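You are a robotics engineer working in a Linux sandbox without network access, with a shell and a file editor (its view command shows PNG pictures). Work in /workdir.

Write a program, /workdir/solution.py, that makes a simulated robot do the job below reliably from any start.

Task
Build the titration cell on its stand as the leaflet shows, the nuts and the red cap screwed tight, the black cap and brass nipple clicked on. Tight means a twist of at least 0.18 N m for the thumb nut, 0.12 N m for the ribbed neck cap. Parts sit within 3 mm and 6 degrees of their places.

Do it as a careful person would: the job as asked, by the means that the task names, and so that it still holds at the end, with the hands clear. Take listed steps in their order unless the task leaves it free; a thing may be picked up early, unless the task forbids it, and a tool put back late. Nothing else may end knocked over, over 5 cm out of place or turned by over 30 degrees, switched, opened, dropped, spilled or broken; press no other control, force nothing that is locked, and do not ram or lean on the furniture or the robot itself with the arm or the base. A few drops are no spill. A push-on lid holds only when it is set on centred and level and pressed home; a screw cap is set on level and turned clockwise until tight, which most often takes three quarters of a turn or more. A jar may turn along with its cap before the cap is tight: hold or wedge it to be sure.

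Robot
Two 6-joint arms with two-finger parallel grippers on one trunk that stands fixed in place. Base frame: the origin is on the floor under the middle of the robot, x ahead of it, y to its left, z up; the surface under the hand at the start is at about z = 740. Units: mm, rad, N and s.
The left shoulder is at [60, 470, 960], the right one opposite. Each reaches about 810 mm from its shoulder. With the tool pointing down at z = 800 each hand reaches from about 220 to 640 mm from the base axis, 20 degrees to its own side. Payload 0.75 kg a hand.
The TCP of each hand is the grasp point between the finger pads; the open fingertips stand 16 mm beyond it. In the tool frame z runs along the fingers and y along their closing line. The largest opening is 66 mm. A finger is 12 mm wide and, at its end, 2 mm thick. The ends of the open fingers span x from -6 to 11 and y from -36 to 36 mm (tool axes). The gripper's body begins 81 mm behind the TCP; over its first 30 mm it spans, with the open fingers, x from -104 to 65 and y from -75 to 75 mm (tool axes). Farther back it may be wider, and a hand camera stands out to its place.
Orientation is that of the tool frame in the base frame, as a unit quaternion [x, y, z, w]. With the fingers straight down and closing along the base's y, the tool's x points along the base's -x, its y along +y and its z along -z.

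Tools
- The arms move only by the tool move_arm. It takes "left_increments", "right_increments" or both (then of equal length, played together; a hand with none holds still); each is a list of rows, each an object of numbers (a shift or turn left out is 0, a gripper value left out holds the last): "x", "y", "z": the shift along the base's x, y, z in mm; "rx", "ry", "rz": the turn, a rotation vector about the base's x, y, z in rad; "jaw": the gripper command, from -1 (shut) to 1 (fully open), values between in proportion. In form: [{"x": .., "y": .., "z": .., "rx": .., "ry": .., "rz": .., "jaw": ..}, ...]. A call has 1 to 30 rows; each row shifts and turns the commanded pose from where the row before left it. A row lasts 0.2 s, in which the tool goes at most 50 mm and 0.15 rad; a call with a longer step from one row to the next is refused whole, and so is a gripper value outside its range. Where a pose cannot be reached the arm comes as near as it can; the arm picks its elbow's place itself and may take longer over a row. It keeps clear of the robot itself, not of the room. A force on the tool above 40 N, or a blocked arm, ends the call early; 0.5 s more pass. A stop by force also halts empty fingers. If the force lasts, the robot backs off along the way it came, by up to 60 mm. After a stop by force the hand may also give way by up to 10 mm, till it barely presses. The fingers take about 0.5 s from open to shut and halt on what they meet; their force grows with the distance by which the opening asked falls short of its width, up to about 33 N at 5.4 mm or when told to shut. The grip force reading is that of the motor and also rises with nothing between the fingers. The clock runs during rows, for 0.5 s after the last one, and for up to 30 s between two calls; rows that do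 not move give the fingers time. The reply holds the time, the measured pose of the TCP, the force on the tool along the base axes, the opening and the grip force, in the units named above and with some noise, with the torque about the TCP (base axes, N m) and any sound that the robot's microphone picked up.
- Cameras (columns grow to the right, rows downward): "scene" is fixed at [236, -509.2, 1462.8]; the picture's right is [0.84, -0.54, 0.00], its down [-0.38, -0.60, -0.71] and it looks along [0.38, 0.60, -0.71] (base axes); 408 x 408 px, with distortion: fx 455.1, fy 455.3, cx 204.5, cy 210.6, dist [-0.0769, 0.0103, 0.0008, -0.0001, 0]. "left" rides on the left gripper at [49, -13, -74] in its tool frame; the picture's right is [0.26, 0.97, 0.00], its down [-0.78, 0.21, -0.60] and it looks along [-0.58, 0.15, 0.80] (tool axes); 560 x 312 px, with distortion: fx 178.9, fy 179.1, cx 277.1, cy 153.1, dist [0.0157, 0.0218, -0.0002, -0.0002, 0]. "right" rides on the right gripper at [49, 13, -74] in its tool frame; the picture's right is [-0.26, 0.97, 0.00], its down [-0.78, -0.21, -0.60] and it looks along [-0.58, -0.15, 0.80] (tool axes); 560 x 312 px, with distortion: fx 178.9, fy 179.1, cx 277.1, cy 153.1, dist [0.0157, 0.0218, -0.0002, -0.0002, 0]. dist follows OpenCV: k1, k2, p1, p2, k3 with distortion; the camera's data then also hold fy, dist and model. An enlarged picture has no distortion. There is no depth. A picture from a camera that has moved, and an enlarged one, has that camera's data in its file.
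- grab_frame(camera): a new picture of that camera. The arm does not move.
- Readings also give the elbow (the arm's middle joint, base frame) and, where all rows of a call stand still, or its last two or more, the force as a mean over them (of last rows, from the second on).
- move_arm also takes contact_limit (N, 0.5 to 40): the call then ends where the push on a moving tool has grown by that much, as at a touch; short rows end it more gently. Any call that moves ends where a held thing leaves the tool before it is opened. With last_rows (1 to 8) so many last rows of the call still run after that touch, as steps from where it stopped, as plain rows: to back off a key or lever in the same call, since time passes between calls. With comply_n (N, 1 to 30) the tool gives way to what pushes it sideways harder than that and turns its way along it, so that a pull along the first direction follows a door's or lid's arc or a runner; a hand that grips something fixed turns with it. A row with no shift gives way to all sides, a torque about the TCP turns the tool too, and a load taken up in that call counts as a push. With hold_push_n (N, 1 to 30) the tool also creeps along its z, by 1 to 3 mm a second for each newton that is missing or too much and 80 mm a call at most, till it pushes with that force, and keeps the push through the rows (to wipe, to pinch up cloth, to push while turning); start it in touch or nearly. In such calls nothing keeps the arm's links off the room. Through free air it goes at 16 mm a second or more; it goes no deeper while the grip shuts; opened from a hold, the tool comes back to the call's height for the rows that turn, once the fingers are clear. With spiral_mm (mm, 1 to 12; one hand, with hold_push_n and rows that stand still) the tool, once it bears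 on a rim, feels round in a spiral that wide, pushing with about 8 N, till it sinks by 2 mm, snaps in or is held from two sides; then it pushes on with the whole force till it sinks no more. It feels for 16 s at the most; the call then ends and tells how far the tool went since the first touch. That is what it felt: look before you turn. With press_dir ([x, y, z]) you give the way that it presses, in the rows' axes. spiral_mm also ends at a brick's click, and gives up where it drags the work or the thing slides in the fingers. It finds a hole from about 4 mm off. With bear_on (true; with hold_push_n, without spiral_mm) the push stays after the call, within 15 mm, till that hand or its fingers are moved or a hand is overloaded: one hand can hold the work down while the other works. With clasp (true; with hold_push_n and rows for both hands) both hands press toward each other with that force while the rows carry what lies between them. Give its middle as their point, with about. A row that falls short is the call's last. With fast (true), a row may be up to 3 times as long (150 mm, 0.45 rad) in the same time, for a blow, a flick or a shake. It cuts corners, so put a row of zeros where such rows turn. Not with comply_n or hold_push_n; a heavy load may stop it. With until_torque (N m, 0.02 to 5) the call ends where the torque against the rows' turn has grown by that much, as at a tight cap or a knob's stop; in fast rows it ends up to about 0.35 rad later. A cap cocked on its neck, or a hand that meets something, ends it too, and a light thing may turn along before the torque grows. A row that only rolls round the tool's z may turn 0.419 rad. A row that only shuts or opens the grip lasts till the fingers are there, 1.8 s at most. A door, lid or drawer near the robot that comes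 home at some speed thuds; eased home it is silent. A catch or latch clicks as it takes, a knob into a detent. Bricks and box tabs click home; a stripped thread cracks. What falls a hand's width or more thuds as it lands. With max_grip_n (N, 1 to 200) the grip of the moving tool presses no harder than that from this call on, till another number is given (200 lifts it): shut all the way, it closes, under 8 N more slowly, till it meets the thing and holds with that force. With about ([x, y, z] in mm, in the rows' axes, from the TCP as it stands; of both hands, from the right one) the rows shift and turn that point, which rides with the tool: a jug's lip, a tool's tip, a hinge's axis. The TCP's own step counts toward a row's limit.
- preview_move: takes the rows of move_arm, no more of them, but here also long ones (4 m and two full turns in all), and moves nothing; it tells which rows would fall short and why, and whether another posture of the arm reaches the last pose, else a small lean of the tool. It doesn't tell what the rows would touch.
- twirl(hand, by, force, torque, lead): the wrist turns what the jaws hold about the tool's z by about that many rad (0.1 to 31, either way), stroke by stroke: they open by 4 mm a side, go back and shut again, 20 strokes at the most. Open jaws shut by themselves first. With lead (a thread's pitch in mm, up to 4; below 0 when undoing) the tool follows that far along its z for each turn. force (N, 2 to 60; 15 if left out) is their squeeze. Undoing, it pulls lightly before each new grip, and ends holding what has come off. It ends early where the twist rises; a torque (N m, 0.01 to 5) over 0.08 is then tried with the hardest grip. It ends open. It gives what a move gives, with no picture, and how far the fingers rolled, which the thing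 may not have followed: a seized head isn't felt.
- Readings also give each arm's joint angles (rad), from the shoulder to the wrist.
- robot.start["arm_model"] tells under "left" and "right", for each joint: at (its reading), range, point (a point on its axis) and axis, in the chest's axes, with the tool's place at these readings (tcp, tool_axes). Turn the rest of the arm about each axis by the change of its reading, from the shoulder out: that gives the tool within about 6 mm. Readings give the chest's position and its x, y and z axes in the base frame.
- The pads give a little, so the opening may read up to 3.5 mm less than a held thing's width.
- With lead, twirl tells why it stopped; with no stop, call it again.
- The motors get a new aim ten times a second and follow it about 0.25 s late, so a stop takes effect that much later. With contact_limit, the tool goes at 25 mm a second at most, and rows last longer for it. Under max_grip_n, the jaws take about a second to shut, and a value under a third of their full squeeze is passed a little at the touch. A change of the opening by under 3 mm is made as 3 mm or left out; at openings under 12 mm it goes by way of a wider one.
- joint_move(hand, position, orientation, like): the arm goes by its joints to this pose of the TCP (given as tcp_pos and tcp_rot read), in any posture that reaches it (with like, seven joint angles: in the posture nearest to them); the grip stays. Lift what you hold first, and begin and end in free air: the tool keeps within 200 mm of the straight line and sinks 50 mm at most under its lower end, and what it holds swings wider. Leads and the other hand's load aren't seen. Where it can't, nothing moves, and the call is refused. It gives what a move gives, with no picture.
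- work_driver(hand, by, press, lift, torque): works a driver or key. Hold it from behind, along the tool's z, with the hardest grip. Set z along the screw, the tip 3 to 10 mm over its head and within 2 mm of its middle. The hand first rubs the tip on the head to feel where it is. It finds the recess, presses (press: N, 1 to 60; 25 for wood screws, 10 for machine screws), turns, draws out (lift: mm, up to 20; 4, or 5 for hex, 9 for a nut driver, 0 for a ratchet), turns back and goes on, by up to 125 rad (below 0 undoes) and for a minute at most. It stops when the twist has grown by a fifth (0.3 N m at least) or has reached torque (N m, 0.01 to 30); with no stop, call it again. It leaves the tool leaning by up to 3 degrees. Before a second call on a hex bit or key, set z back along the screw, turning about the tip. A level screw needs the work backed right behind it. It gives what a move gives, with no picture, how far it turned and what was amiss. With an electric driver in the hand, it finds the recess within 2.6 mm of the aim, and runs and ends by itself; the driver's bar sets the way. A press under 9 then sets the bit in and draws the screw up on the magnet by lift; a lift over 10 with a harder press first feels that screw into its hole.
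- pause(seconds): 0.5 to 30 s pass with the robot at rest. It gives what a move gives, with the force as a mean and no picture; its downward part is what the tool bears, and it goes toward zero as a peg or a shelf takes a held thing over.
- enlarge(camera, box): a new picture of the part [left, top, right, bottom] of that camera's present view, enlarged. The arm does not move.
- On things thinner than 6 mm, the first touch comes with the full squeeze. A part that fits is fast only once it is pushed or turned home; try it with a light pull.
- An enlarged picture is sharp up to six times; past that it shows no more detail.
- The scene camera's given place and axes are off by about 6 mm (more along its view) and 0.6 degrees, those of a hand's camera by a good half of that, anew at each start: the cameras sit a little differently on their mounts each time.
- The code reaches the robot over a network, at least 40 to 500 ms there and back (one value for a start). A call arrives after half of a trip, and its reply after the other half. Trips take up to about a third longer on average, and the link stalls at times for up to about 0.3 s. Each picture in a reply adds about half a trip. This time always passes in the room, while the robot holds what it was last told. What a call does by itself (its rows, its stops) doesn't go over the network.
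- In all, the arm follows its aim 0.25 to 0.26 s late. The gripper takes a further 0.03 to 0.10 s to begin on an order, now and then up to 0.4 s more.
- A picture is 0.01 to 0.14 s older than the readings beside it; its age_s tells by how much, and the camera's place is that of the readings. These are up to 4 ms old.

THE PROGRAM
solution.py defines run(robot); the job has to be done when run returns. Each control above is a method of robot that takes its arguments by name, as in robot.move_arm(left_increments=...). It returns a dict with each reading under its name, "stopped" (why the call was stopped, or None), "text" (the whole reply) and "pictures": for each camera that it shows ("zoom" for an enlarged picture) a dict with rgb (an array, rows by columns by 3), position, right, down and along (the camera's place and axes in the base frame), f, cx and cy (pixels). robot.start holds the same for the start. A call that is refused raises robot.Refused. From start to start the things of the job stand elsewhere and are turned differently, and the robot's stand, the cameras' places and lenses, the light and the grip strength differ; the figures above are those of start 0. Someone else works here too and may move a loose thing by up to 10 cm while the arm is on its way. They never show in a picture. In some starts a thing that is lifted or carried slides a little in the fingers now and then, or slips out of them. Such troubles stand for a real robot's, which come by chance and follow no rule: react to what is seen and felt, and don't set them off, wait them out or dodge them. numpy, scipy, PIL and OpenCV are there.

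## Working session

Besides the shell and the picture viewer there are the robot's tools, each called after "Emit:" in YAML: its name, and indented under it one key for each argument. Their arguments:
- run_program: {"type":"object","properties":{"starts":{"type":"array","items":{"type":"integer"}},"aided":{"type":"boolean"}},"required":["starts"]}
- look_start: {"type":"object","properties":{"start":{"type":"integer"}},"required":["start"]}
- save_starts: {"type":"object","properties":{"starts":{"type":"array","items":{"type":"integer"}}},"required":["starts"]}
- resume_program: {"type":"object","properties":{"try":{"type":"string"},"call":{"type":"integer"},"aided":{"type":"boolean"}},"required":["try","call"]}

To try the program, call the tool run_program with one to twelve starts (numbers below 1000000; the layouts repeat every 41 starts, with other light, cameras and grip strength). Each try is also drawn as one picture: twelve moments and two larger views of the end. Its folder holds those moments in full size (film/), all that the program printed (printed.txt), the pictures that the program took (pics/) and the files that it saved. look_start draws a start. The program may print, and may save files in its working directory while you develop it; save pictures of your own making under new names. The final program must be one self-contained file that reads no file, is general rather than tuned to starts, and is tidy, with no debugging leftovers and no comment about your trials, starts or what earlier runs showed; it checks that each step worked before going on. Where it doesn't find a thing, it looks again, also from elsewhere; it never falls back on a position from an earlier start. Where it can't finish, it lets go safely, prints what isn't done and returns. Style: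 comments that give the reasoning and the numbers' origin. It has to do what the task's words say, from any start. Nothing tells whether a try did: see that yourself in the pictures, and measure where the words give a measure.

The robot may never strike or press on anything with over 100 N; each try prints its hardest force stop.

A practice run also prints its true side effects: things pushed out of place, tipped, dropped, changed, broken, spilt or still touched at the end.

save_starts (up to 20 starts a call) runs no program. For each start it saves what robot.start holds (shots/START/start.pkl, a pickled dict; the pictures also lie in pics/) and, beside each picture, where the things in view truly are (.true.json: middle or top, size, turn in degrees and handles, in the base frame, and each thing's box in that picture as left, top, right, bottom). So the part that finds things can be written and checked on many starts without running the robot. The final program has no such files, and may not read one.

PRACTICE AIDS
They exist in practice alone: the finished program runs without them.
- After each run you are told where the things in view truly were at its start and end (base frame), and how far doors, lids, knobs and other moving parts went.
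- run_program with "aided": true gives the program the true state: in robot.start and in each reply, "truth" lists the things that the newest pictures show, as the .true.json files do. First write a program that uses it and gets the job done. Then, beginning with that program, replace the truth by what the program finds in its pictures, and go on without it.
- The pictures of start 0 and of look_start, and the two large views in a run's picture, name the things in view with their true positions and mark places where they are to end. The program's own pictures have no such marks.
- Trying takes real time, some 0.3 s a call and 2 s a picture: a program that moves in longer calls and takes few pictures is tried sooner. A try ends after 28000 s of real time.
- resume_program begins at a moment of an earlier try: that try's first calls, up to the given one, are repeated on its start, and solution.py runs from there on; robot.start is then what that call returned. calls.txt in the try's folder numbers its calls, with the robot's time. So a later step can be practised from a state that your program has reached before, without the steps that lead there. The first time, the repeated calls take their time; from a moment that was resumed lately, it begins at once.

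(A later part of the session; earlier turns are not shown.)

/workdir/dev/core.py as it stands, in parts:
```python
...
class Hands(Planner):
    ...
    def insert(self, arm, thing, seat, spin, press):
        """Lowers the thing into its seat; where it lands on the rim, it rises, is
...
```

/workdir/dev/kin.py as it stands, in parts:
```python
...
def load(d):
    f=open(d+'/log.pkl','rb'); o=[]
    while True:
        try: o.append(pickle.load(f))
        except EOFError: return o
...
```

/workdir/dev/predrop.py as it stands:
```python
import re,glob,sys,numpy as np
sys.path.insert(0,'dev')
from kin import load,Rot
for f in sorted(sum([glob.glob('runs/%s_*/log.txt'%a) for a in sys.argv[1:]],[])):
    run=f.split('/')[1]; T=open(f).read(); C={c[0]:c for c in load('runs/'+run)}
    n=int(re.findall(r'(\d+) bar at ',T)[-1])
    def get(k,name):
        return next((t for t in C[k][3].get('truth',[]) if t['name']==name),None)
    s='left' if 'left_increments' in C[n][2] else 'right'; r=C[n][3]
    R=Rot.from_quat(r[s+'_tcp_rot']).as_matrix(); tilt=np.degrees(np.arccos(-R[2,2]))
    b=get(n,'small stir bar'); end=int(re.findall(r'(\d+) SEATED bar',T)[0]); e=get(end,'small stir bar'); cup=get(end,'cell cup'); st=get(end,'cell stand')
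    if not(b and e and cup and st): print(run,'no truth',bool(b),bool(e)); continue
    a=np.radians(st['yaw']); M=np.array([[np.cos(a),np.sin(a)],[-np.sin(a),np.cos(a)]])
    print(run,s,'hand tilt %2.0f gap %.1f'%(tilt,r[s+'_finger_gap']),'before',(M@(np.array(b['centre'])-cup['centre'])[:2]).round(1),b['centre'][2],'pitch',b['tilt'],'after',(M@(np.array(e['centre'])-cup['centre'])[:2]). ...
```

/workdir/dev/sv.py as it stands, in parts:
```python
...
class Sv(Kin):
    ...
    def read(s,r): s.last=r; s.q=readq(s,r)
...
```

Emit:
run_program:
  starts: [227,2024,98,1004,3013,3017,3018,3021]
  aided: true

```text
start 227: the program ran to its end; ended at 455 s after 304 calls; force stops 0; side effects: none; picture: runs/122_start227/film.png
truly, at the start (base frame, mm): cell stand middle [449.0, 61.0, 813.0], turned -95.0 degrees; cell cup middle [640.0, 166.0, 777.0], turned -98.0 degrees; cell gasket middle [417.0, 233.0, 745.0], turned -58.0 degrees; cell head middle [439.0, 380.0, 754.0], turned -108.0 degrees; spacer middle [499.0, -70.0, 784.0], turned -76.0 degrees; spacer middle [512.0, -123.0, 784.0], turned -76.0 degrees; small stir bar middle [525.0, -177.0, 756.0], turned -76.0 degrees; joint sleeve middle [446.0, -83.0, 754.0], turned -76.0 degrees; joint sleeve middle [459.0, -136.0, 754.0], turned -76.0 degrees; joint sleeve middle [472.0, -190.0, 754.0], turned -76.0 degrees; septum plug middle [485.0, -243.0, 751.0], turned -76.0 degrees; generator electrode middle [638.0, -58.0, 806.0], turned -74.0 degrees; indicator electrode middle [665.0, -155.0, 810.0], turned -74.0 degrees; gas inlet middle [624.0, -10.0, 807.0], turned -74.0 degrees; bead tube middle [651.0, -107.0, 848.0], turned -74.0 degrees; vent stopper middle [538.0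, -230.0, 754.0], turned -76.0 degrees
truly, at the end (base frame, mm): cell stand middle [413.0, 93.0, 813.0], turned -108.0 degrees; cell cup middle [412.0, 93.0, 817.0], turned -90.0 degrees; cell gasket middle [417.0, 233.0, 745.0], turned -58.0 degrees; cell head middle [439.0, 380.0, 754.0], turned -108.0 degrees; spacer middle [430.0, 144.0, 820.0], turned -106.0 degrees; spacer middle [396.0, 41.0, 820.0], turned -82.0 degrees; small stir bar middle [412.0, 94.0, 788.0], turned 163.0 degrees; joint sleeve middle [445.0, -83.0, 754.0], turned -77.0 degrees; joint sleeve middle [457.0, -137.0, 754.0], turned -76.0 degrees; joint sleeve middle [470.0, -190.0, 754.0], turned -76.0 degrees; septum plug middle [483.0, -244.0, 751.0], turned -76.0 degrees; generator electrode middle [638.0, -58.0, 806.0], turned -74.0 degrees; indicator electrode middle [665.0, -155.0, 810.0], turned -74.0 degrees; gas inlet middle [624.0, -10.0, 807.0], turned -74.0 degrees; bead tube middle [651.0, -107.0, 848.0], turned -74.0 degrees; vent stopper middle [537.0, -231.0, 754.0], turned -76.0 degrees
stopped after stir bar

start 2024: the program ran to its end; ended at 485 s after 274 calls; force stops 0; side effects: none; picture: runs/122_start2024/film.png
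truly, at the start (base frame, mm): cell stand middle [441.0, 78.0, 813.0], turned -87.0 degrees; cell cup middle [631.0, 237.0, 777.0], turned -86.0 degrees; cell gasket middle [389.0, 232.0, 745.0], turned -93.0 degrees; cell head middle [396.0, 368.0, 754.0], turned -98.0 degrees; spacer middle [383.0, -81.0, 784.0], turned -70.0 degrees; spacer middle [402.0, -133.0, 784.0], turned -70.0 degrees; small stir bar middle [421.0, -184.0, 756.0], turned -70.0 degrees; joint sleeve middle [331.0, -101.0, 754.0], turned -70.0 degrees; joint sleeve middle [351.0, -152.0, 754.0], turned -70.0 degrees; joint sleeve middle [370.0, -204.0, 754.0], turned -70.0 degrees; septum plug middle [389.0, -255.0, 751.0], turned -70.0 degrees; generator electrode middle [610.0, -72.0, 806.0], turned -70.0 degrees; indicator electrode middle [645.0, -165.0, 810.0], turned -70.0 degrees; gas inlet middle [593.0, -25.0, 807.0], turned -70.0 degrees; bead tube middle [627.0, -119.0, 848.0], turned -70.0 degrees; vent stopper middle [441.0, -236.0, 754.0], turned -70.0 degrees
truly, at the end (base frame, mm): cell stand middle [397.0, 96.0, 813.0], turned -94.0 degrees; cell cup middle [397.0, 95.0, 817.0], turned -153.0 degrees; cell gasket middle [389.0, 232.0, 745.0], turned -93.0 degrees; cell head middle [396.0, 368.0, 754.0], turned -98.0 degrees; spacer middle [401.0, 150.0, 820.0], turned -53.0 degrees; spacer middle [394.0, 41.0, 820.0], turned -97.0 degrees; small stir bar middle [396.0, 95.0, 788.0], turned -6.0 degrees; joint sleeve middle [331.0, -101.0, 754.0], turned -70.0 degrees; joint sleeve middle [350.0, -152.0, 754.0], turned -70.0 degrees; joint sleeve middle [369.0, -204.0, 754.0], turned -70.0 degrees; septum plug middle [388.0, -255.0, 751.0], turned -70.0 degrees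; generator electrode middle [610.0, -72.0, 806.0], turned -70.0 degrees; indicator electrode middle [645.0, -165.0, 810.0], turned -70.0 degrees; gas inlet middle [593.0, -25.0, 807.0], turned -70.0 degrees; bead tube middle [627.0, -119.0, 848.0], turned -70.0 degrees; vent stopper middle [440.0, -236.0, 754.0], turned -70.0 degrees
stopped after stir bar

start 98: the program ran to its end; ended at 498 s after 296 calls; force stops 0; side effects: none; picture: runs/122_start98/film.png
truly, at the start (base frame, mm): cell stand middle [492.0, 90.0, 813.0], turned -107.0 degrees; cell cup middle [641.0, 249.0, 777.0], turned -97.0 degrees; cell gasket middle [445.0, 234.0, 745.0], turned -92.0 degrees; cell head middle [442.0, 372.0, 754.0], turned -120.0 degrees; spacer middle [543.0, -54.0, 784.0], turned -89.0 degrees; spacer middle [544.0, -109.0, 784.0], turned -89.0 degrees; small stir bar middle [545.0, -164.0, 756.0], turned -89.0 degrees; joint sleeve middle [488.0, -56.0, 754.0], turned -89.0 degrees; joint sleeve middle [489.0, -111.0, 754.0], turned -89.0 degrees; joint sleeve middle [490.0, -166.0, 754.0], turned -89.0 degrees; septum plug middle [492.0, -221.0, 751.0], turned -89.0 degrees; generator electrode middle [665.0, -141.0, 806.0], turned -99.0 degrees; indicator electrode middle [649.0, -240.0, 810.0], turned -99.0 degrees; gas inlet middle [672.0, -92.0, 807.0], turned -99.0 degrees; bead tube middle [657.0, -190.0, 848.0], turned -99.0 degrees; vent stopper middle [547.0, -219.0, 754.0], turned -89.0 degrees
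truly, at the end (base frame, mm): cell stand middle [374.0, 69.0, 813.0], turned -102.0 degrees; cell cup middle [373.0, 69.0, 817.0], turned -130.0 degrees; cell gasket middle [445.0, 234.0, 745.0], turned -92.0 degrees; cell head middle [442.0, 372.0, 754.0], turned -120.0 degrees; spacer middle [386.0, 123.0, 820.0], turned -40.0 degrees; spacer middle [362.0, 16.0, 820.0], turned -68.0 degrees; small stir bar middle [373.0, 73.0, 788.0], turned 165.0 degrees; joint sleeve middle [486.0, -56.0, 754.0], turned -89.0 degrees; joint sleeve middle [487.0, -111.0, 754.0], turned -89.0 degrees; joint sleeve middle [488.0, -166.0, 754.0], turned -89.0 degrees; septum plug middle [489.0, -221.0, 751.0], turned -89.0 degrees; generator electrode middle [665.0, -141.0, 806.0], turned -99.0 degrees; indicator electrode middle [649.0, -240.0, 810.0], turned -99.0 degrees; gas inlet middle [672.0, -92.0, 807.0], turned -99.0 degrees; bead tube middle [657.0, -190.0, 848.0], turned -99.0 degrees; vent stopper middle [544.0, -220.0, 754.0], turned -89.0 degrees
stopped after stir bar

start 1004: the program ran to its end; ended at 487 s after 292 calls; force stops 0; side effects: none; picture: runs/122_start1004/film.png
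truly, at the start (base frame, mm): cell stand middle [463.0, 87.0, 813.0], turned -66.0 degrees; cell cup middle [619.0, 177.0, 777.0], turned -116.0 degrees; cell gasket middle [426.0, 238.0, 745.0], turned -90.0 degrees; cell head middle [431.0, 405.0, 754.0], turned -102.0 degrees; spacer middle [546.0, -122.0, 784.0], turned -116.0 degrees; spacer middle [522.0, -171.0, 784.0], turned -116.0 degrees; small stir bar middle [498.0, -220.0, 756.0], turned -116.0 degrees; joint sleeve middle [497.0, -97.0, 754.0], turned -116.0 degrees; joint sleeve middle [473.0, -147.0, 754.0], turned -116.0 degrees; joint sleeve middle [448.0, -196.0, 754.0], turned -116.0 degrees; septum plug middle [424.0, -245.0, 751.0], turned -116.0 degrees; generator electrode middle [659.0, -161.0, 806.0], turned -98.0 degrees; indicator electrode middle [644.0, -260.0, 810.0], turned -98.0 degrees; gas inlet middle [666.0, -111.0, 807.0], turned -98.0 degrees; bead tube middle [652.0, -210.0, 848.0], turned -98.0 degrees; vent stopper middle [473.0, -270.0, 754.0], turned -116.0 degrees
truly, at the end (base frame, mm): cell stand middle [374.0, -4.0, 813.0], turned -59.0 degrees; cell cup middle [373.0, -4.0, 817.0], turned 174.0 degrees; cell gasket middle [426.0, 238.0, 745.0], turned -90.0 degrees; cell head middle [431.0, 405.0, 754.0], turned -102.0 degrees; spacer middle [345.0, 43.0, 820.0], turned -91.0 degrees; spacer middle [403.0, -51.0, 820.0], turned -99.0 degrees; small stir bar middle [373.0, -6.0, 788.0], turned 30.0 degrees; joint sleeve middle [497.0, -98.0, 754.0], turned -116.0 degrees; joint sleeve middle [472.0, -147.0, 754.0], turned -116.0 degrees; joint sleeve middle [448.0, -196.0, 754.0], turned -116.0 degrees; septum plug middle [424.0, -246.0, 751.0], turned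 -116.0 degrees; generator electrode middle [659.0, -161.0, 806.0], turned -98.0 degrees; indicator electrode middle [644.0, -260.0, 810.0], turned -98.0 degrees; gas inlet middle [666.0, -111.0, 807.0], turned -98.0 degrees; bead tube middle [652.0, -210.0, 848.0], turned -98.0 degrees; vent stopper middle [473.0, -270.0, 754.0], turned -116.0 degrees
stopped after stir bar

start 3013: the program ran to its end; ended at 522 s after 271 calls; force stops 0; side effects: none; picture: runs/122_start3013/film.png
truly, at the start (base frame, mm): cell stand middle [463.0, 87.0, 813.0], turned -66.0 degrees; cell cup middle [619.0, 177.0, 777.0], turned -116.0 degrees; cell gasket middle [426.0, 238.0, 745.0], turned -90.0 degrees; cell head middle [431.0, 405.0, 754.0], turned -102.0 degrees; spacer middle [546.0, -122.0, 784.0], turned -116.0 degrees; spacer middle [522.0, -171.0, 784.0], turned -116.0 degrees; small stir bar middle [498.0, -220.0, 756.0], turned -116.0 degrees; joint sleeve middle [497.0, -97.0, 754.0], turned -116.0 degrees; joint sleeve middle [473.0, -147.0, 754.0], turned -116.0 degrees; joint sleeve middle [448.0, -196.0, 754.0], turned -116.0 degrees; septum plug middle [424.0, -245.0, 751.0], turned -116.0 degrees; generator electrode middle [659.0, -161.0, 806.0], turned -98.0 degrees; indicator electrode middle [644.0, -260.0, 810.0], turned -98.0 degrees; gas inlet middle [666.0, -111.0, 807.0], turned -98.0 degrees; bead tube middle [652.0, -210.0, 848.0], turned -98.0 degrees; vent stopper middle [473.0, -270.0, 754.0], turned -116.0 degrees
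truly, at the end (base frame, mm): cell stand middle [384.0, 0.0, 813.0], turned -67.0 degrees; cell cup middle [385.0, 0.0, 817.0], turned -141.0 degrees; cell gasket middle [426.0, 238.0, 745.0], turned -90.0 degrees; cell head middle [431.0, 405.0, 754.0], turned -102.0 degrees; spacer middle [363.0, 51.0, 820.0], turned -92.0 degrees; spacer middle [407.0, -50.0, 820.0], turned -99.0 degrees; small stir bar middle [385.0, 1.0, 788.0], turned -157.0 degrees; joint sleeve middle [496.0, -98.0, 754.0], turned -116.0 degrees; joint sleeve middle [472.0, -147.0, 754.0], turned -116.0 degrees; joint sleeve middle [448.0, -196.0, 754.0], turned -116.0 degrees; septum plug middle [423.0, -246.0, 751.0], turned -116.0 degrees; generator electrode middle [659.0, -161.0, 806.0], turned -98.0 degrees; indicator electrode middle [644.0, -260.0, 810.0], turned -98.0 degrees; gas inlet middle [666.0, -111.0, 807.0], turned -98.0 degrees; bead tube middle [652.0, -210.0, 848.0], turned -98.0 degrees; vent stopper middle [472.0, -270.0, 754.0], turned -116.0 degrees
stopped after stir bar

start 3017: the program ran to its end; ended at 480 s after 291 calls; force stops 0; side effects: none; picture: runs/122_start3017/film.png
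truly, at the start (base frame, mm): cell stand middle [513.0, 61.0, 813.0], turned -107.0 degrees; cell cup middle [633.0, 229.0, 777.0], turned -65.0 degrees; cell gasket middle [429.0, 252.0, 745.0], turned -96.0 degrees; cell head middle [453.0, 398.0, 754.0], turned -93.0 degrees; spacer middle [496.0, -119.0, 784.0], turned -113.0 degrees; spacer middle [475.0, -169.0, 784.0], turned -113.0 degrees; small stir bar middle [453.0, -220.0, 756.0], turned -113.0 degrees; joint sleeve middle [445.0, -97.0, 754.0], turned -113.0 degrees; joint sleeve middle [424.0, -148.0, 754.0], turned -113.0 degrees; joint sleeve middle [403.0, -199.0, 754.0], turned -113.0 degrees; septum plug middle [381.0, -249.0, 751.0], turned -113.0 degrees; generator electrode middle [629.0, -139.0, 806.0], turned -111.0 degrees; indicator electrode middle [592.0, -232.0, 810.0], turned -111.0 degrees; gas inlet middle [647.0, -93.0, 807.0], turned -111.0 degrees; bead tube middle [610.0, -186.0, 848.0], turned -111.0 degrees; vent stopper middle [432.0, -271.0, 754.0], turned -113.0 degrees
truly, at the end (base frame, mm): cell stand middle [412.0, 92.0, 813.0], turned -109.0 degrees; cell cup middle [411.0, 92.0, 817.0], turned -56.0 degrees; cell gasket middle [429.0, 252.0, 745.0], turned -96.0 degrees; cell head middle [453.0, 398.0, 754.0], turned -93.0 degrees; spacer middle [430.0, 143.0, 820.0], turned -140.0 degrees; spacer middle [394.0, 40.0, 820.0], turned -132.0 degrees; small stir bar middle [412.0, 90.0, 788.0], turned -19.0 degrees; joint sleeve middle [444.0, -97.0, 754.0], turned -113.0 degrees; joint sleeve middle [423.0, -148.0, 754.0], turned -113.0 degrees; joint sleeve middle [402.0, -198.0, 754.0], turned -113.0 degrees; septum plug middle [381.0, -249.0, 751.0], turned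 -113.0 degrees; generator electrode middle [629.0, -139.0, 806.0], turned -111.0 degrees; indicator electrode middle [592.0, -232.0, 810.0], turned -111.0 degrees; gas inlet middle [647.0, -93.0, 807.0], turned -111.0 degrees; bead tube middle [610.0, -186.0, 848.0], turned -111.0 degrees; vent stopper middle [431.0, -270.0, 754.0], turned -113.0 degrees
stopped after stir bar

start 3018: the program ran to its end; ended at 523 s after 294 calls; force stops 0; side effects: none; picture: runs/122_start3018/film.png
truly, at the start (base frame, mm): cell stand middle [470.0, 53.0, 813.0], turned -97.0 degrees; cell cup middle [654.0, 246.0, 777.0], turned -102.0 degrees; cell gasket middle [432.0, 248.0, 745.0], turned -79.0 degrees; cell head middle [478.0, 388.0, 754.0], turned -74.0 degrees; spacer middle [524.0, -105.0, 784.0], turned -91.0 degrees; spacer middle [523.0, -160.0, 784.0], turned -91.0 degrees; small stir bar middle [522.0, -215.0, 756.0], turned -91.0 degrees; joint sleeve middle [469.0, -103.0, 754.0], turned -91.0 degrees; joint sleeve middle [468.0, -158.0, 754.0], turned -91.0 degrees; joint sleeve middle [467.0, -213.0, 754.0], turned -91.0 degrees; septum plug middle [466.0, -268.0, 751.0], turned -91.0 degrees; generator electrode middle [650.0, -8.0, 806.0], turned -97.0 degrees; indicator electrode middle [638.0, -107.0, 810.0], turned -97.0 degrees; gas inlet middle [656.0, 42.0, 807.0], turned -97.0 degrees; bead tube middle [644.0, -58.0, 848.0], turned -97.0 degrees; vent stopper middle [521.0, -270.0, 754.0], turned -91.0 degrees
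truly, at the end (base frame, mm): cell stand middle [373.0, 32.0, 813.0], turned -99.0 degrees; cell cup middle [374.0, 33.0, 817.0], turned -125.0 degrees; cell gasket middle [432.0, 248.0, 745.0], turned -79.0 degrees; cell head middle [478.0, 388.0, 754.0], turned -74.0 degrees; spacer middle [382.0, 87.0, 820.0], turned -57.0 degrees; spacer middle [365.0, -22.0, 820.0], turned -70.0 degrees; small stir bar middle [375.0, 34.0, 788.0], turned 169.0 degrees; joint sleeve middle [469.0, -104.0, 754.0], turned -92.0 degrees; joint sleeve middle [468.0, -160.0, 754.0], turned -92.0 degrees; joint sleeve middle [466.0, -215.0, 754.0], turned -92.0 degrees; septum plug middle [465.0, -270.0, 751.0], turned -92.0 degrees; generator electrode middle [650.0, -8.0, 806.0], turned -97.0 degrees; indicator electrode middle [638.0, -107.0, 810.0], turned -97.0 degrees; gas inlet middle [656.0, 42.0, 807.0], turned -97.0 degrees; bead tube middle [644.0, -58.0, 848.0], turned -97.0 degrees; vent stopper middle [520.0, -271.0, 754.0], turned -92.0 degrees
stopped after stir bar

start 3021: the program ran to its end; ended at 472 s after 303 calls; force stops 0; side effects: none; picture: runs/122_start3021/film.png
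truly, at the start (base frame, mm): cell stand middle [497.0, 84.0, 813.0], turned -108.0 degrees; cell cup middle [604.0, 238.0, 777.0], turned -94.0 degrees; cell gasket middle [392.0, 235.0, 745.0], turned -94.0 degrees; cell head middle [484.0, 396.0, 754.0], turned -73.0 degrees; spacer middle [469.0, -107.0, 784.0], turned -128.0 degrees; spacer middle [435.0, -151.0, 784.0], turned -128.0 degrees; small stir bar middle [402.0, -194.0, 756.0], turned -128.0 degrees; joint sleeve middle [425.0, -74.0, 754.0], turned -128.0 degrees; joint sleeve middle [392.0, -117.0, 754.0], turned -128.0 degrees; joint sleeve middle [358.0, -161.0, 754.0], turned -128.0 degrees; septum plug middle [325.0, -204.0, 751.0], turned -128.0 degrees; generator electrode middle [573.0, -104.0, 806.0], turned -89.0 degrees; indicator electrode middle [575.0, -204.0, 810.0], turned -89.0 degrees; gas inlet middle [572.0, -54.0, 807.0], turned -89.0 degrees; bead tube middle [574.0, -154.0, 848.0], turned -89.0 degrees; vent stopper middle [368.0, -238.0, 754.0], turned -128.0 degrees
truly, at the end (base frame, mm): cell stand middle [412.0, 91.0, 813.0], turned -112.0 degrees; cell cup middle [412.0, 91.0, 817.0], turned -77.0 degrees; cell gasket middle [392.0, 235.0, 745.0], turned -94.0 degrees; cell head middle [484.0, 396.0, 754.0], turned -73.0 degrees; spacer middle [433.0, 142.0, 820.0], turned -86.0 degrees; spacer middle [392.0, 40.0, 820.0], turned -150.0 degrees; small stir bar middle [412.0, 88.0, 788.0], turned 157.0 degrees; joint sleeve middle [425.0, -72.0, 754.0], turned -127.0 degrees; joint sleeve middle [392.0, -116.0, 754.0], turned -127.0 degrees; joint sleeve middle [359.0, -160.0, 754.0], turned -127.0 degrees; septum plug middle [326.0, -204.0, 751.0], turned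 -126.0 degrees; generator electrode middle [573.0, -104.0, 806.0], turned -89.0 degrees; indicator electrode middle [575.0, -204.0, 810.0], turned -89.0 degrees; gas inlet middle [572.0, -54.0, 807.0], turned -89.0 degrees; bead tube middle [574.0, -154.0, 848.0], turned -89.0 degrees; vent stopper middle [370.0, -237.0, 754.0], turned -127.0 degrees
stopped after stir bar
```

```bash
cd /workdir; python3 dev/predrop.py 122; for d in runs/122*; do echo == $d; grep -E "HOLD0|AIM|SEATED bar" $d/log.txt | cut -c1-120; done; python3 - <<'E'
import cv2,glob,numpy as np,re
ims=[]
for r in ('122_start98','122_start3021','122_start3017','122_start1004'):
    T=open('runs/%s/log.txt'%r).read(); n=int(re.findall(r'(\d+) HOLD0',T)[-1])
    L=[(int(a),int(b)) for a,b in re.findall(r'(\d+)\.(\d+) \w+ stir bar',T) if int(a)>=n-1][:4]
    ims+=[cv2.resize(cv2.imread('runs/%s/fits/%04d_%03d.jpg'%(r,a,b)),(480,268)) for a,b in L]
cv2.imwrite('/tmp/a.png',np.vstack([np.hstack(ims[i:i+4]) for i in range(0,16,4)]))
E
```

```text
== runs/122_start1004
253 HOLD0 [ 0.5 -0.2 -1.7]
266 AIM [ 0.9  0.5 42.9]
268 AIM2 [ 2.4 -0.5 43.3] hold [ 0.5 -0.2 -1.9]
272 AIM [ 0.  -0.4 43.2]
274 AIM2 [ 1.8 -2.2 43.5] hold [ 0.6 -0.2 -2.2]
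278 AIM [-0.7  0.4 44.4]
280 AIM2 [ 1.1 -0.9 44.4] hold [ 0.7 -0.2 -2. ]
284 AIM [-0.1  0.2 43.4]
286 AIM2 [ 1.1 -1.4 42.9] hold [ 0.6 -0.2 -2.1]
292 SEATED bar True [ 1.6 -0.2  0. ] 1.59
== runs/122_start2024
241 HOLD0 [ 1.  -0.   0.5]
250 AIM [ 0.3  0.2 44. ]
252 AIM2 [ 1.2  0.1 43.2] hold [0.8 0.1 0.5]
260 AIM [ 0.2 -0.6 43.4]
262 AIM2 [ 1.4 -0.1 43. ] hold [0.8 0.1 0.7]
266 AIM [-0.7 -0.1 43. ]
268 AIM2 [ 0.8  0.2 42.2] hold [0.7 0.1 0.9]
274 SEATED bar True [ 0.2 -0.4  0. ] -1.89
== runs/122_start227
241 HOLD0 [-0.5  0.4 -0.3]
250 AIM [-0.8 -0.6 42.9]
252 AIM2 [-0.7 -1.2 42.5] hold [-0.6  0.5 -0.5]
268 AIM [ 0.  -1.2 42.8]
270 AIM2 [ 0.6 -1.8 42.2] hold [-0.7  0.5 -0.4]
282 AIM [ 0.   0.1 43.1]
284 AIM2 [ 0.5 -1.  42.3] hold [-0.7  0.5 -0.3]
296 AIM [-0.8 -0.4 41.7]
298 AIM2 [-0.8 -1.6 40.6] hold [-0.6  0.5 -0.3]
304 SEATED bar True [-1.7 -1.1  0. ] -1.52
== runs/122_start3013
258 HOLD0 [0.5 0.1 0.2]
263 AIM [ 0.7 -0.2 42.4]
265 AIM2 [ 0.   0.6 42.8] hold [0.4 0.2 0.1]
271 SEATED bar True [-0.3  0.7  0. ] -0.37
== runs/122_start3017
256 HOLD0 [ 0.3 -0.3  1.2]
261 AIM [-0.4 -0.1 44. ]
263 AIM2 [ 1.2  0.6 43.5] hold [ 0.1 -0.3  1.5]
271 AIM [-0.3 -0.1 41.1]
273 AIM2 [ 1.1  0.3 40.9] hold [-0.  -0.4  1.7]
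277 AIM [-0.3  0.1 43.9]
279 AIM2 [ 1.6  0.7 44. ] hold [-0.1 -0.4  1.7]
283 AIM [ 0.2  0.4 43.6]
285 AIM2 [ 1.8  0.9 43. ] hold [-0.1 -0.4  1.8]
291 SEATED bar True [1.6 1.2 0. ] -0.08
== runs/122_start3018
251 HOLD0 [-2.7  0.6  0.2]
264 AIM [-0.2 -0.1 43.5]
266 AIM2 [-2.   0.4 42.5] hold [-3.   0.8  0.4]
274 AIM [-0.  -0.4 43.2]
276 AIM2 [-1.6  0.2 42.2] hold [-3.1  0.9  0.6]
280 AIM [ 0.2 -0.6 41.8]
282 AIM2 [-2.5 -0.2 40.8] hold [-3.   0.9  0.2]
286 AIM [-0.1  0.4 42.1]
288 AIM2 [-1.5  1.1 42.3] hold [-3.   0.9  0.1]
294 SEATED bar True [-1.2  1.1  0. ] -2.19
== runs/122_start3021
260 HOLD0 [-0.9 -0.  -0.1]
269 AIM [ 0.3 -0.1 43.8]
271 AIM2 [ 1.  -0.2 42.2] hold [ 0.7 -0.4  1. ]
275 AIM [-0.1  0.  43.5]
277 AIM2 [ 1.5  0.7 43.5] hold [ 0.7 -0.4  1.1]
285 AIM [ 0.3  0.8 44.1]
287 AIM2 [ 2.   1.6 44.3] hold [ 0.7 -0.4  1.2]
295 AIM [-0.3 -0.8 44.5]
297 AIM2 [ 1.7  0.3 44.2] hold [ 0.6 -0.3  1.4]
303 SEATED bar True [2.8 0.8 0. ] 1.05
== runs/122_start98
257 HOLD0 [-2.3  0.5 -1.1]
262 AIM [-0.3  0.1 43.1]
264 AIM2 [-2.6  0.7 41.5] hold [-2.5  0.7 -0.9]
272 AIM [ 0.2  0.2 43.2]
274 AIM2 [-1.6  0.7 43.4] hold [-2.5  0.7 -1.3]
282 AIM [-0.6 -0.6 42.5]
284 AIM2 [-2.5 -0.2 42.2] hold [-2.5  0.7 -1.4]
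288 AIM [ 0.1 -0.3 43.2]
290 AIM2 [-2.   0.2 42.5] hold [-2.5  0.7 -1.3]
296 SEATED bar True [-3.3  0.1  0. ] -2.96Traceback (most recent call last):
  File "/workdir/dev/predrop.py", line 10, in <module>
    R=Rot.from_quat(r[s+'_tcp_rot']).as_matrix(); tilt=np.degrees(np.arccos(-R[2,2]))
                    ~^^^^^^^^^^^^^^
KeyError: 'right_tcp_rot'
```

View /tmp/a.png

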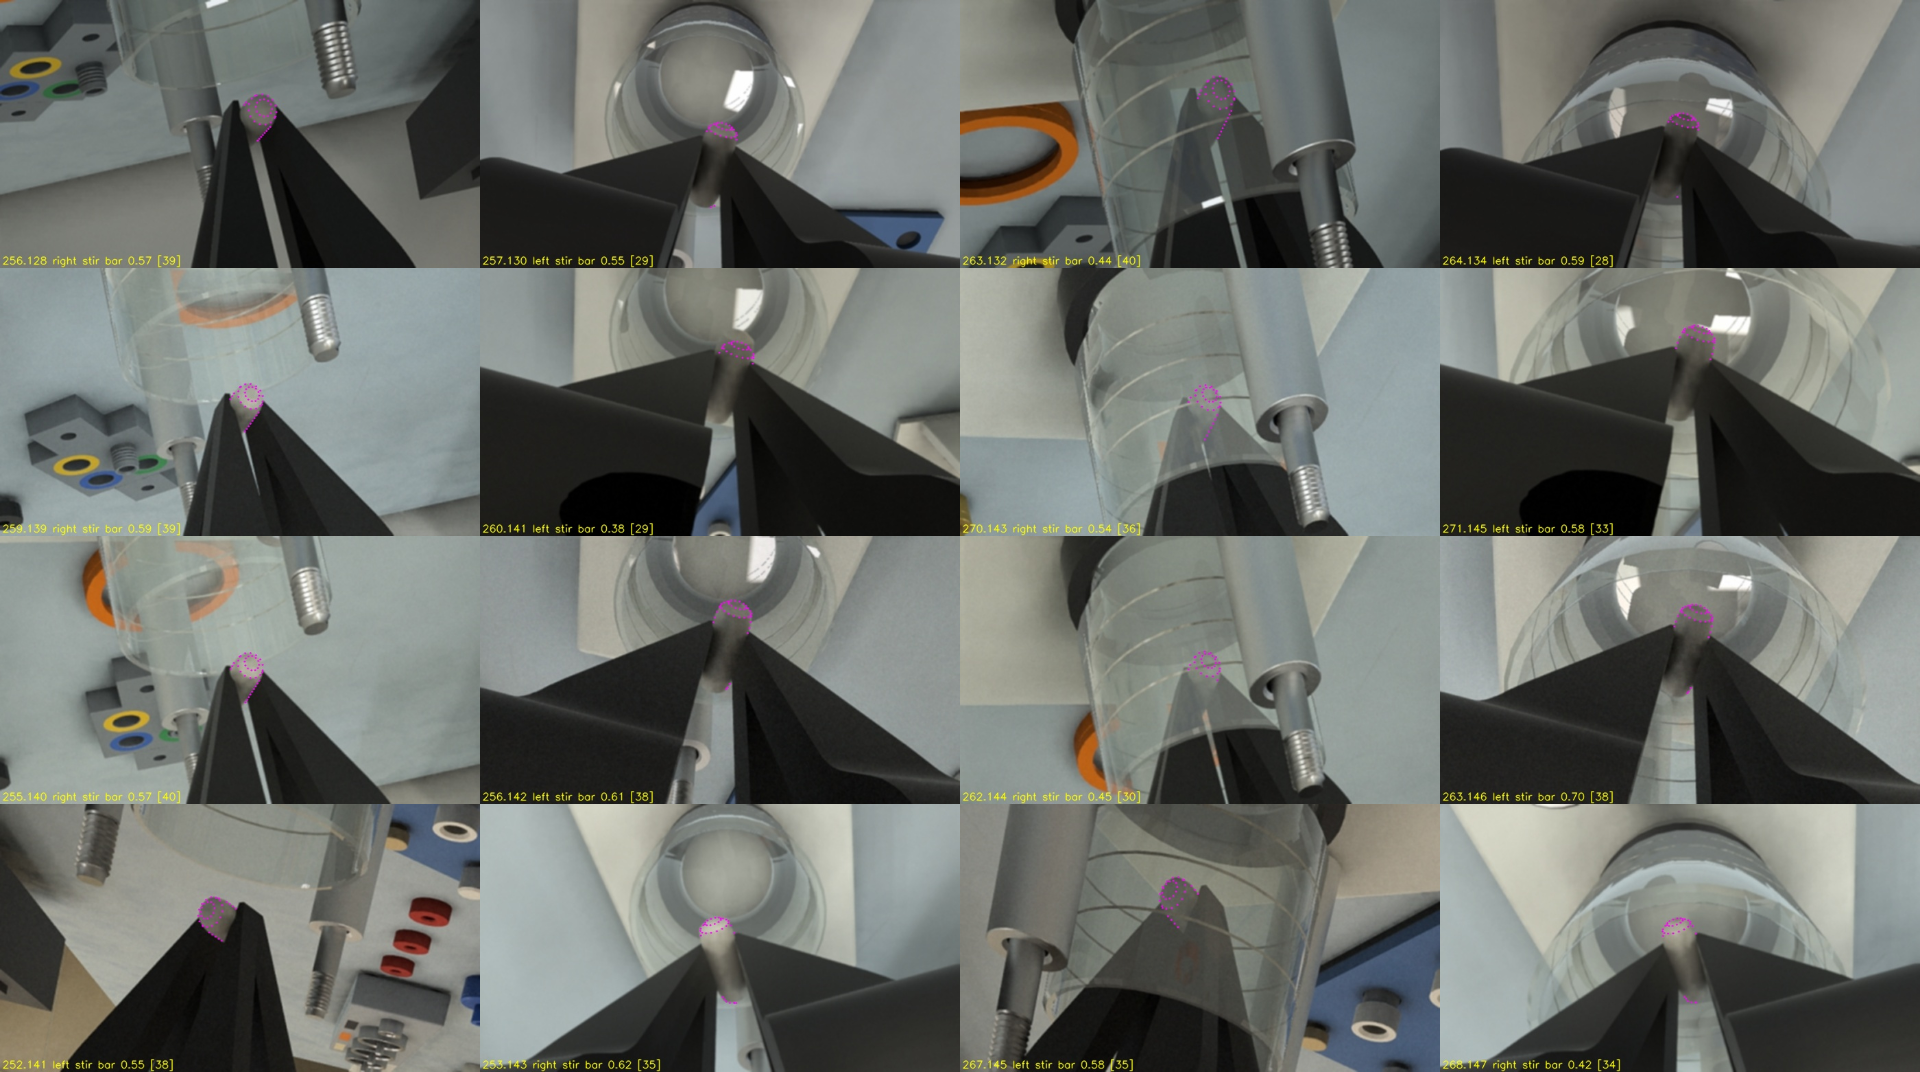

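```bash
cd /workdir; cat dev/kin.py | head -60; python3 - <<'E'
import sys,re,numpy as np
sys.path.insert(0,'dev')
from kin import load,Rot
np.set_printoptions(precision=2,suppress=True,linewidth=200)
for run in ('122_start98','122_start3017'):
    T=open('runs/%s/log.txt'%run).read(); C={c[0]:c for c in load('runs/'+run)}
    for n in map(int,re.findall(r'(\d+) AIM ',T)):
        for k in (n-1,n,n+1,n+2,n+3):
            c=C[k]; r=c[3]
            if 'left_tcp_pos' in r:
                print(k,c[1],r['time_s'],np.array(r['left_tcp_pos']),r['left_joint angles'],r['left_ft_force'])
            else:
                z=r['pictures']['zoom']; 
                if c[2]['camera']=='left':
                    R=np.array([z['right'],z['down'],z['along']]).T
                    print(k,c[1],r.get('time_s'),np.array(z['position']),'cam from reading',np.array(C[n][3]['left_tcp_pos'])+Rot.from_quat(C[n][3]['left_tcp_rot']).apply([49,-13,-74]))
        print()
E
```

```text
import numpy as np, pickle
from scipy.spatial.transform import Rotation as Rot
def rx(a): c,s=np.cos(a),np.sin(a); return np.array([[1,0,0],[0,c,-s],[0,s,c]])
def ry(a): c,s=np.cos(a),np.sin(a); return np.array([[c,0,s],[0,1,0],[-s,0,c]])
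def rz(a): c,s=np.cos(a),np.sin(a); return np.array([[c,-s,0],[s,c,0],[0,0,1]])
UP=305.85; FORE=300.0; HAND=199.8; BEND=0.19597
EZ=np.array([0,0,1.])
def wrap(a): return (a+np.pi)%(2*np.pi)-np.pi
class Kin:
    def __init__(s,side,start):
        s.side=side; s.s=1 if side=='right' else -1
        m=start['arm_model'][side]
        s.S=np.array(m['point'][1])+start['chest position']
        s.q0=np.delete(m['at'],2); s.lim=np.delete(m['range'],2,0)
    def fk(s,q,full=False):
        A=rz(s.s*q[0]); E=s.S+A@ry(q[1]+BEND)@EZ*UP
        B=A@ry(q[1]+q[2]); W=E+B@EZ*FORE
        C=B@rz(s.s*q[3]); R=C@ry(q[4])@rz(s.s*q[5]); p=W+R[:,2]*HAND
        if not full: return p,R
        ax=np.array([s.s*EZ,A[:,1],A[:,1],s.s*B[:,2],C[:,1],s.s*R[:,2]])
        pt=np.array([s.S,s.S,E,W,W,W])
        J=np.vstack([np.cross(ax,p-pt).T,ax.T])
        return p,R,J,E,W
    def ik(s,p,R,near=None):
        W=p-R[:,2]*HAND-s.S; r=np.hypot(W[0],W[1]); d=np.linalg.norm(W)
        c=(d*d-UP*UP-FORE*FORE)/(2*UP*FORE)
        if c>0.9995: return None
        e=np.arccos(c); az=np.arctan2(W[1],W[0])
        a=np.arctan2(r,W[2])-np.arctan2(FORE*np.sin(e),UP+FORE*np.cos(e))
        M=(rz(az)@ry(a+e)).T@R
        q5=np.arccos(np.clip(M[2,2],-1,1)); q4=np.arctan2(M[1,2],M[0,2]); q6=np.arctan2(M[2,1],-M[2,0])
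        q=np.array([s.s*az,a-BEND,e+BEND,s.s*q4,q5,s.s*q6])
        if abs(q[3])>np.pi/2: q[3]=wrap(q[3]+np.pi); q[4]=-q[4]; q[5]=wrap(q[5]+np.pi)
        return q
def tool(az,tilt,roll=0.):
    """fingers pointing down, swung out by tilt toward azimuth az"""
    return rz(az)@ry(np.pi-tilt)@rz(roll)
class Log:
    def __init__(s,robot):
        s.r=robot; s.start=robot.start; s.Refused=robot.Refused; s.n=0; s.f=open('log.pkl','wb'); s.note={}
        s.dump('start',{},robot.start)
    def dump(s,name,k,r):
        d={a:b for a,b in r.items() if a not in('pictures',)}
        d['pictures']={c:{a:b for a,b in p.items() if a!='rgb'} for c,p in r.get('pictures',{}).items()}
        pickle.dump((s.n,name,k,d,dict(s.note)),s.f); s.f.flush()
    def __getattr__(s,name):
        def f(**k):
            s.n+=1
            r=getattr(s.r,name)(**k); s.dump(name,k,r); return r
        return f
def load(d):
    f=open(d+'/log.pkl','rb'); o=[]
    while True:
        try: o.append(pickle.load(f))
        except EOFError: return o
class Arm(Kin):
    def __init__(s,robot,side):
        super().__init__(side,robot.start); s.r=robot; s.qc=s.q0.copy(); s.last=robot.start
    def rows(s,qs):
        out=[]; p0,R0=s.fk(s.qc)
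261 move_arm 458.7 [373.9  70.4 836.3] [0.925, 0.688, 0.0, 1.288, -0.056, 1.185, -0.918] [-0.1, -0.7, 2.9]
262 move_arm 459.6 [374.8  70.8 831.4] [0.922, 0.693, 0.0, 1.295, -0.052, 1.171, -0.92] [1.0, -1.7, 1.8]
264 enlarge None [375.7 118.6 906.4] cam from reading [374.32 118.23 907.53]
265 move_arm 462.0 [374.6  72.7 843.7] [0.925, 0.681, 0.0, 1.274, -0.065, 1.22, -0.927] [-0.2, 0.8, -3.4]

271 move_arm 467.7 [374.3  70.9 834. ] [0.927, 0.696, 0.0, 1.283, -0.065, 1.192, -0.927] [-3.7, 4.8, 0.1]
272 move_arm 468.6 [374.9  70.2 832. ] [0.927, 0.703, 0.0, 1.276, -0.065, 1.192, -0.927] [-3.9, 5.3, 1.4]
274 enlarge None [376.  116.1 908.5] cam from reading [375.06 116.33 908.93]
275 move_arm 471.0 [373.3  70.5 845.4] [0.93, 0.679, 0.0, 1.271, -0.066, 1.222, -0.93] [-0.5, 0.7, -2.3]

281 move_arm 477.3 [375.1  70.7 834.3] [0.927, 0.698, 0.0, 1.278, -0.066, 1.196, -0.927] [1.3, -1.2, 2.4]
282 move_arm 478.2 [374.4  71.  830.8] [0.929, 0.703, 0.0, 1.279, -0.068, 1.192, -0.927] [1.2, -0.8, 0.2]
284 enlarge None [375.4 116.9 907.5] cam from reading [374.69 116.79 907.93]
285 move_arm 480.6 [374.8  70.2 844.9] [0.929, 0.686, 0.0, 1.262, -0.068, 1.227, -0.934] [2.0, 0.5, -2.6]

287 move_arm 482.6 [374.5  70.1 834.8] [0.929, 0.698, 0.0, 1.274, -0.068, 1.201, -0.932] [1.3, -0.3, 2.1]
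288 move_arm 483.4 [374.5  70.2 831.4] [0.929, 0.703, 0.0, 1.278, -0.068, 1.192, -0.932] [0.8, -1.0, 1.5]
290 enlarge None [375.9 116.4 907.9] cam from reading [374.97 116.11 908.46]
291 move_arm 485.8 [375.   70.8 830.8] [0.927, 0.703, 0.0, 1.278, -0.066, 1.192, -0.934] [1.2, -1.3, 6.2]

260 move_arm 446.7 [409.7  80.3 839.2] [0.871, 0.705, 0.0, 1.248, -0.089, 1.162, -1.056] [1.2, -1.2, 2.2]
261 move_arm 447.5 [409.9  80.2 835.7] [0.869, 0.712, 0.0, 1.248, -0.089, 1.159, -1.056] [0.3, -1.3, 1.4]
263 enlarge None [410.2 126.6 910.8] cam from reading [410.67 128.04 911.57]
264 move_arm 449.6 [409.8  80.4 849.9] [0.869, 0.689, 0.0, 1.237, -0.087, 1.189, -1.059] [0.2, 1.1, -3.7]

270 move_arm 455.2 [410.   79.7 838.3] [0.871, 0.712, 0.0, 1.237, -0.091, 1.175, -1.052] [0.8, -1.1, 1.4]
271 move_arm 456.1 [409.8  80.3 833.1] [0.871, 0.714, 0.0, 1.253, -0.091, 1.15, -1.051] [0.8, -1.7, 1.1]
273 enlarge None [409.8 126.6 908.5] cam from reading [410.17 128.1  909.  ]
274 move_arm 458.2 [410.7  80.8 851.3] [0.871, 0.691, 0.0, 1.229, -0.094, 1.199, -1.052] [-0.1, 0.7, -2.4]

276 move_arm 460.0 [410.5  79.6 839.2] [0.873, 0.709, 0.0, 1.241, -0.098, 1.169, -1.047] [1.4, -0.9, 1.5]
277 move_arm 460.8 [410.2  80.  836.2] [0.873, 0.712, 0.0, 1.246, -0.098, 1.161, -1.047] [0.7, -1.3, 1.7]
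279 enlarge None [409.8 125.6 911.9] cam from reading [410.2  127.43 912.34]
280 move_arm 462.8 [409.6  79.6 849.7] [0.874, 0.693, 0.0, 1.232, -0.094, 1.194, -1.051] [-0.6, 0.0, -2.4]

282 move_arm 464.7 [410.7  79.7 839.1] [0.873, 0.714, 0.0, 1.232, -0.099, 1.176, -1.051] [1.1, -1.7, 2.2]
283 move_arm 465.5 [410.4  79.5 835.9] [0.873, 0.716, 0.0, 1.239, -0.098, 1.166, -1.047] [1.1, -0.6, 1.1]
285 enlarge None [409.9 125.2 911. ] cam from reading [410.68 126.76 912.14]
286 move_arm 468.2 [410.4  80.4 833.3] [0.873, 0.717, 0.0, 1.248, -0.096, 1.157, -1.047] [2.4, -0.8, 6.8]
```

```bash
cd /workdir; for d in runs/122_start98 runs/122_start3017; do n=$(grep -n "HOLD0" $d/log.txt | tail -1 | cut -d: -f1); sed -n "$((n-4)),$((n+42))p" $d/log.txt | grep -v TEXT | cut -c1-150; done
```

```text
256.127 right cup 0.72 0.74 [138  66] d [ 0.4 -0.  -0.9] [-0.  -0.1 -0. ] 0.35s
256.128 right stir bar 0.57 [39] d [0.1 0.1 0.7] [ 0.3 -0.1  0.1] 0.05s
257.129 left cup 0.60 0.62 [328 318] d [-0.   0.5 -0.3] [ 0.2  0.  -0. ] 0.24s
257.130 left stir bar 0.55 [29] d [-0.1 -2.7  0.4] [-0.9  0.2  1.3] 0.05s
257 HOLD0 [-2.3  0.5 -1.1]
258    sink 36.0 [-0.1  0.1  0.1] [ 1.7 -0.7  2.4]
259    sink 20.0 [-1.  -1.   0.5] [ 1.1 -0.7  1.7]
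260    sink 10.0 [-0.6 -1.3  0.3] [ 0.6 -1.2  1.4]
261    sink 4.0 [-0.7 -0.2  0.4] [-0.1 -0.7  2.9]
262    sink 0.0 [ 0.1  0.3 -0.4] [ 1.  -1.7  1.8]
262 AIM [-0.3  0.1 43.1]
263.131 right cup 0.78 0.52 [273 209] d [ 0.3 -0.2  0.1] [ 0.1 -0.   0.1] 0.27s
263.132 right stir bar 0.44 [40] d [ 0.5  0.2 -0.4] [ 0.1 -0.   0.2] 0.06s
264.133 left cup 0.62 0.51 [314 337] d [ 0.6 -0.2  0.3] [ 0.   0.  -0.1] 0.22s
264.134 left stir bar 0.59 [28] d [-0.1 -0.5  0.1] [-0.4  0.1  0.5] 0.06s
264 AIM2 [-2.6  0.7 41.5] hold [-2.5  0.7 -0.9]
265    sink 14.0 [-0.3  2.3 -2.7] [-0.2  0.8 -3.4]
266    sink 7.0 [ 1.  -0.   0.8] [-3.3  3.8  1.2]
267    sink 3.0 [1.2 0.1 0.4] [ 1.  -0.6  1.5]
268    sink 0.0 [-0.5 -0.7 -0.6] [ 0.6 -0.2  1.8]
269    sink 14.0 [-0.9  1.4 -1.4] [-0.7  0.7 -3.2]
270    sink 7.0 [ 0.9 -0.2  1.3] [ 0.3 -1.5  2.3]
271    sink 3.0 [-0.5  0.6 -1.3] [-3.7  4.8  0.1]
272    sink 0.0 [ 0.1 -0.2 -0.3] [-3.9  5.3  1.4]
272 AIM [ 0.2  0.2 43.2]
273.135 right cup 0.77 0.52 [273 208] d [-0.3 -0.2  0. ] [0.  0.  0.1] 0.21s
273.136 right stir bar 0.44 [40] d [-0.2  0.   0.6] [ 0.1 -0.  -0.2] 0.05s
274.137 left cup 0.65 0.51 [332 340] d [ 0.1 -0.  -0. ] [ 0.  -0.  -0.1] 0.20s
274.138 left stir bar 0.54 [30] d [-0.1 -0.1 -0. ] [-0.2  0.   0.3] 0.06s
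274 AIM2 [-1.6  0.7 43.4] hold [-2.5  0.7 -1.3]
275    sink 14.0 [-1.6  0.3 -0.4] [-0.5  0.7 -2.3]
276    sink 7.0 [-1.  -0.2  0.7] [-1.1  0.1  1. ]
277    sink 3.0 [ 0.1  0.5 -0.2] [-0.7  0.6  2.3]
278    sink 0.0 [ 0.7 -0.3  0.5] [ 0.2 -0.1  0.9]
279    sink 14.0 [-1.1  0.  -0.1] [ 0.6  0.6 -2.9]
280    sink 7.0 [ 0.9 -2.5  3.6] [-0.7  1.4  0.9]
281    sink 3.0 [ 0.3  0.5 -0.5] [ 1.3 -1.2  2.4]
282    sink 0.0 [-0.4  0.7 -1. ] [ 1.2 -0.8  0.2]
282 AIM [-0.6 -0.6 42.5]
283.139 right cup 0.78 0.52 [277 214] d [ 0.1 -0.2  0.1] [-0.  0.  0.] 0.24s
283.140 right stir bar 0.45 [39] d [ 0.2  0.2 -0.1] [ 0.1 -0.   0. ] 0.06s
284.141 left cup 0.66 0.51 [321 331] d [ 0.2  0.2 -0. ] [-0.  -0.  -0.1] 0.27s
284.142 left stir bar 0.55 [30] d [-0.1 -0.2 -0. ] [-0.1  0.   0.2] 0.07s
284 AIM2 [-2.5 -0.2 42.2] hold [-2.5  0.7 -1.4]
285    sink 14.0 [-0.1 -0.1 -0.9] [ 2.   0.5 -2.6]
286    sink 7.0 [ 0.4 -1.2 -0.7] [ 1.3 -1.1  1.6]
287    sink 3.0 [-0.3 -0.1  0.1] [ 1.3 -0.3  2.1]
255.139 right cup 0.73 0.74 [262 108] d [ 0.1  0.1 -0.5] [-0.  -0.1  0. ] 0.30s
255.140 right stir bar 0.57 [40] d [-0.4 -1.  -0.4] [ 0.4 -0.1 -0.1] 0.09s
256.141 left cup 0.63 0.59 [202 231] d [ 0.3 -0.1 -0.3] [-0.  0.  0.] 0.20s
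256.142 left stir bar 0.61 [38] d [-0.1  1.1 -0.6] [-0.5  0.1  0.3] 0.06s
256 HOLD0 [ 0.3 -0.3  1.2]
257    sink 36.0 [ 0.9  0.4 -0.5] [ 0.5 -0.4  1.8]
258    sink 20.0 [-0.5  0.2 -0.3] [ 0.8 -1.5  1.6]
259    sink 10.0 [-0.9  0.   0.1] [ 0.6 -1.5  1.8]
260    sink 4.0 [-0.2  0.3 -0. ] [ 1.2 -1.2  2.2]
261    sink 0.0 [0.1 0.4 0.5] [ 0.3 -1.3  1.4]
261 AIM [-0.4 -0.1 44. ]
262.143 right cup 0.73 0.55 [294 302] d [-0.4 -0.1  0.1] [0.  0.  0.1] 0.23s
262.144 right stir bar 0.45 [30] d [-0.2 -0.3 -0.2] [ 0.1 -0.  -0.1] 0.07s
263.145 left cup 0.71 0.55 [355 285] d [ 0.2 -0.1 -0. ] [ 0.1  0.1 -0. ] 0.22s
263.146 left stir bar 0.70 [38] d [-0.  -0.1 -0. ] [-0.3  0.1 -0.1] 0.06s
263 AIM2 [ 1.2  0.6 43.5] hold [ 0.1 -0.3  1.5]
264    sink 14.0 [-0.2  0.2  0.5] [ 0.2  1.1 -3.7]
265    sink 7.0 [-0.9  0.1 -0. ] [ 0.6 -0.9  1.5]
266    sink 3.0 [ 0.  -0.6  0.3] [-1.4  2.   1. ]
267    sink 0.0 [-0.7  1.  -1. ] [ 1.1 -1.5  1.6]
268    sink 14.0 [ 0.6 -1.  -0.1] [-0.9  0.3 -2.6]
269    sink 7.0 [ 0.1 -0.2  0.1] [ 0.9 -0.3  1.9]
270    sink 3.0 [ 0.1 -0.3 -0.1] [ 0.8 -1.1  1.4]
271    sink 0.0 [ 0.   0.3 -2.4] [ 0.8 -1.7  1.1]
271 AIM [-0.3 -0.1 41.1]
272.147 right cup 0.74 0.56 [284 298] d [ 0.2 -0.2 -0.1] [-0.  0.  0.] 0.32s
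272.148 right stir bar 0.31 [30] d [ 0.1  0.  -0. ] [ 0. -0.  0.] 0.06s
273.149 left cup 0.73 0.54 [364 286] d [-0.1  0.2  0.2] [ 0.1  0.1 -0.1] 0.23s
273.150 left stir bar 0.65 [38] d [-0.  -0.1 -0.2] [-0.2  0.1  0. ] 0.06s
273 AIM2 [ 1.1  0.3 40.9] hold [-0.  -0.4  1.7]
274    sink 14.0 [0.5 0.8 1.6] [-0.1  0.7 -2.4]
275    sink 7.0 [0.2 1.  1.6] [ 2.5 -0.9  1.9]
276    sink 3.0 [ 0.4 -0.2  0.4] [ 1.4 -0.9  1.5]
277    sink 0.0 [0.2 0.2 0.4] [ 0.7 -1.3  1.7]
277 AIM [-0.3  0.1 43.9]
278.151 right cup 0.70 0.56 [296 305] d [-0.   0.1 -0.1] [-0.  0.  0.] 0.25s
278.152 right stir bar 0.46 [30] d [-0.1 -0.1 -0. ] [ 0.1 -0.  -0.1] 0.05s
279.153 left cup 0.70 0.56 [345 282] d [ 0.1  0.  -0. ] [ 0.1 -0.  -0.1] 0.24s
279.154 left stir bar 0.63 [37] d [-0. -0. -0.] [-0.1  0.  -0. ] 0.10s
279 AIM2 [ 1.6  0.7 44. ] hold [-0.1 -0.4  1.7]
280    sink 14.0 [-0.7 -0.4 -0. ] [-0.6  0.  -2.4]
281    sink 7.0 [ 0.3  0.1 -0.5] [-0.2  0.5  1.4]
282    sink 3.0 [ 0.6 -0.3  0.2] [ 1.1 -1.7  2.2]
283    sink 0.0 [ 0.3 -0.3  0.1] [ 1.1 -0.6  1.1]
283 AIM [ 0.2  0.4 43.6]
284.155 right cup 0.72 0.56 [293 305] d [-0.1  0.  -0. ] [-0. -0.  0.] 0.41s
284.156 right stir bar 0.46 [30] d [-0. -0. -0.] [ 0.1 -0.   0. ] 0.06s
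```

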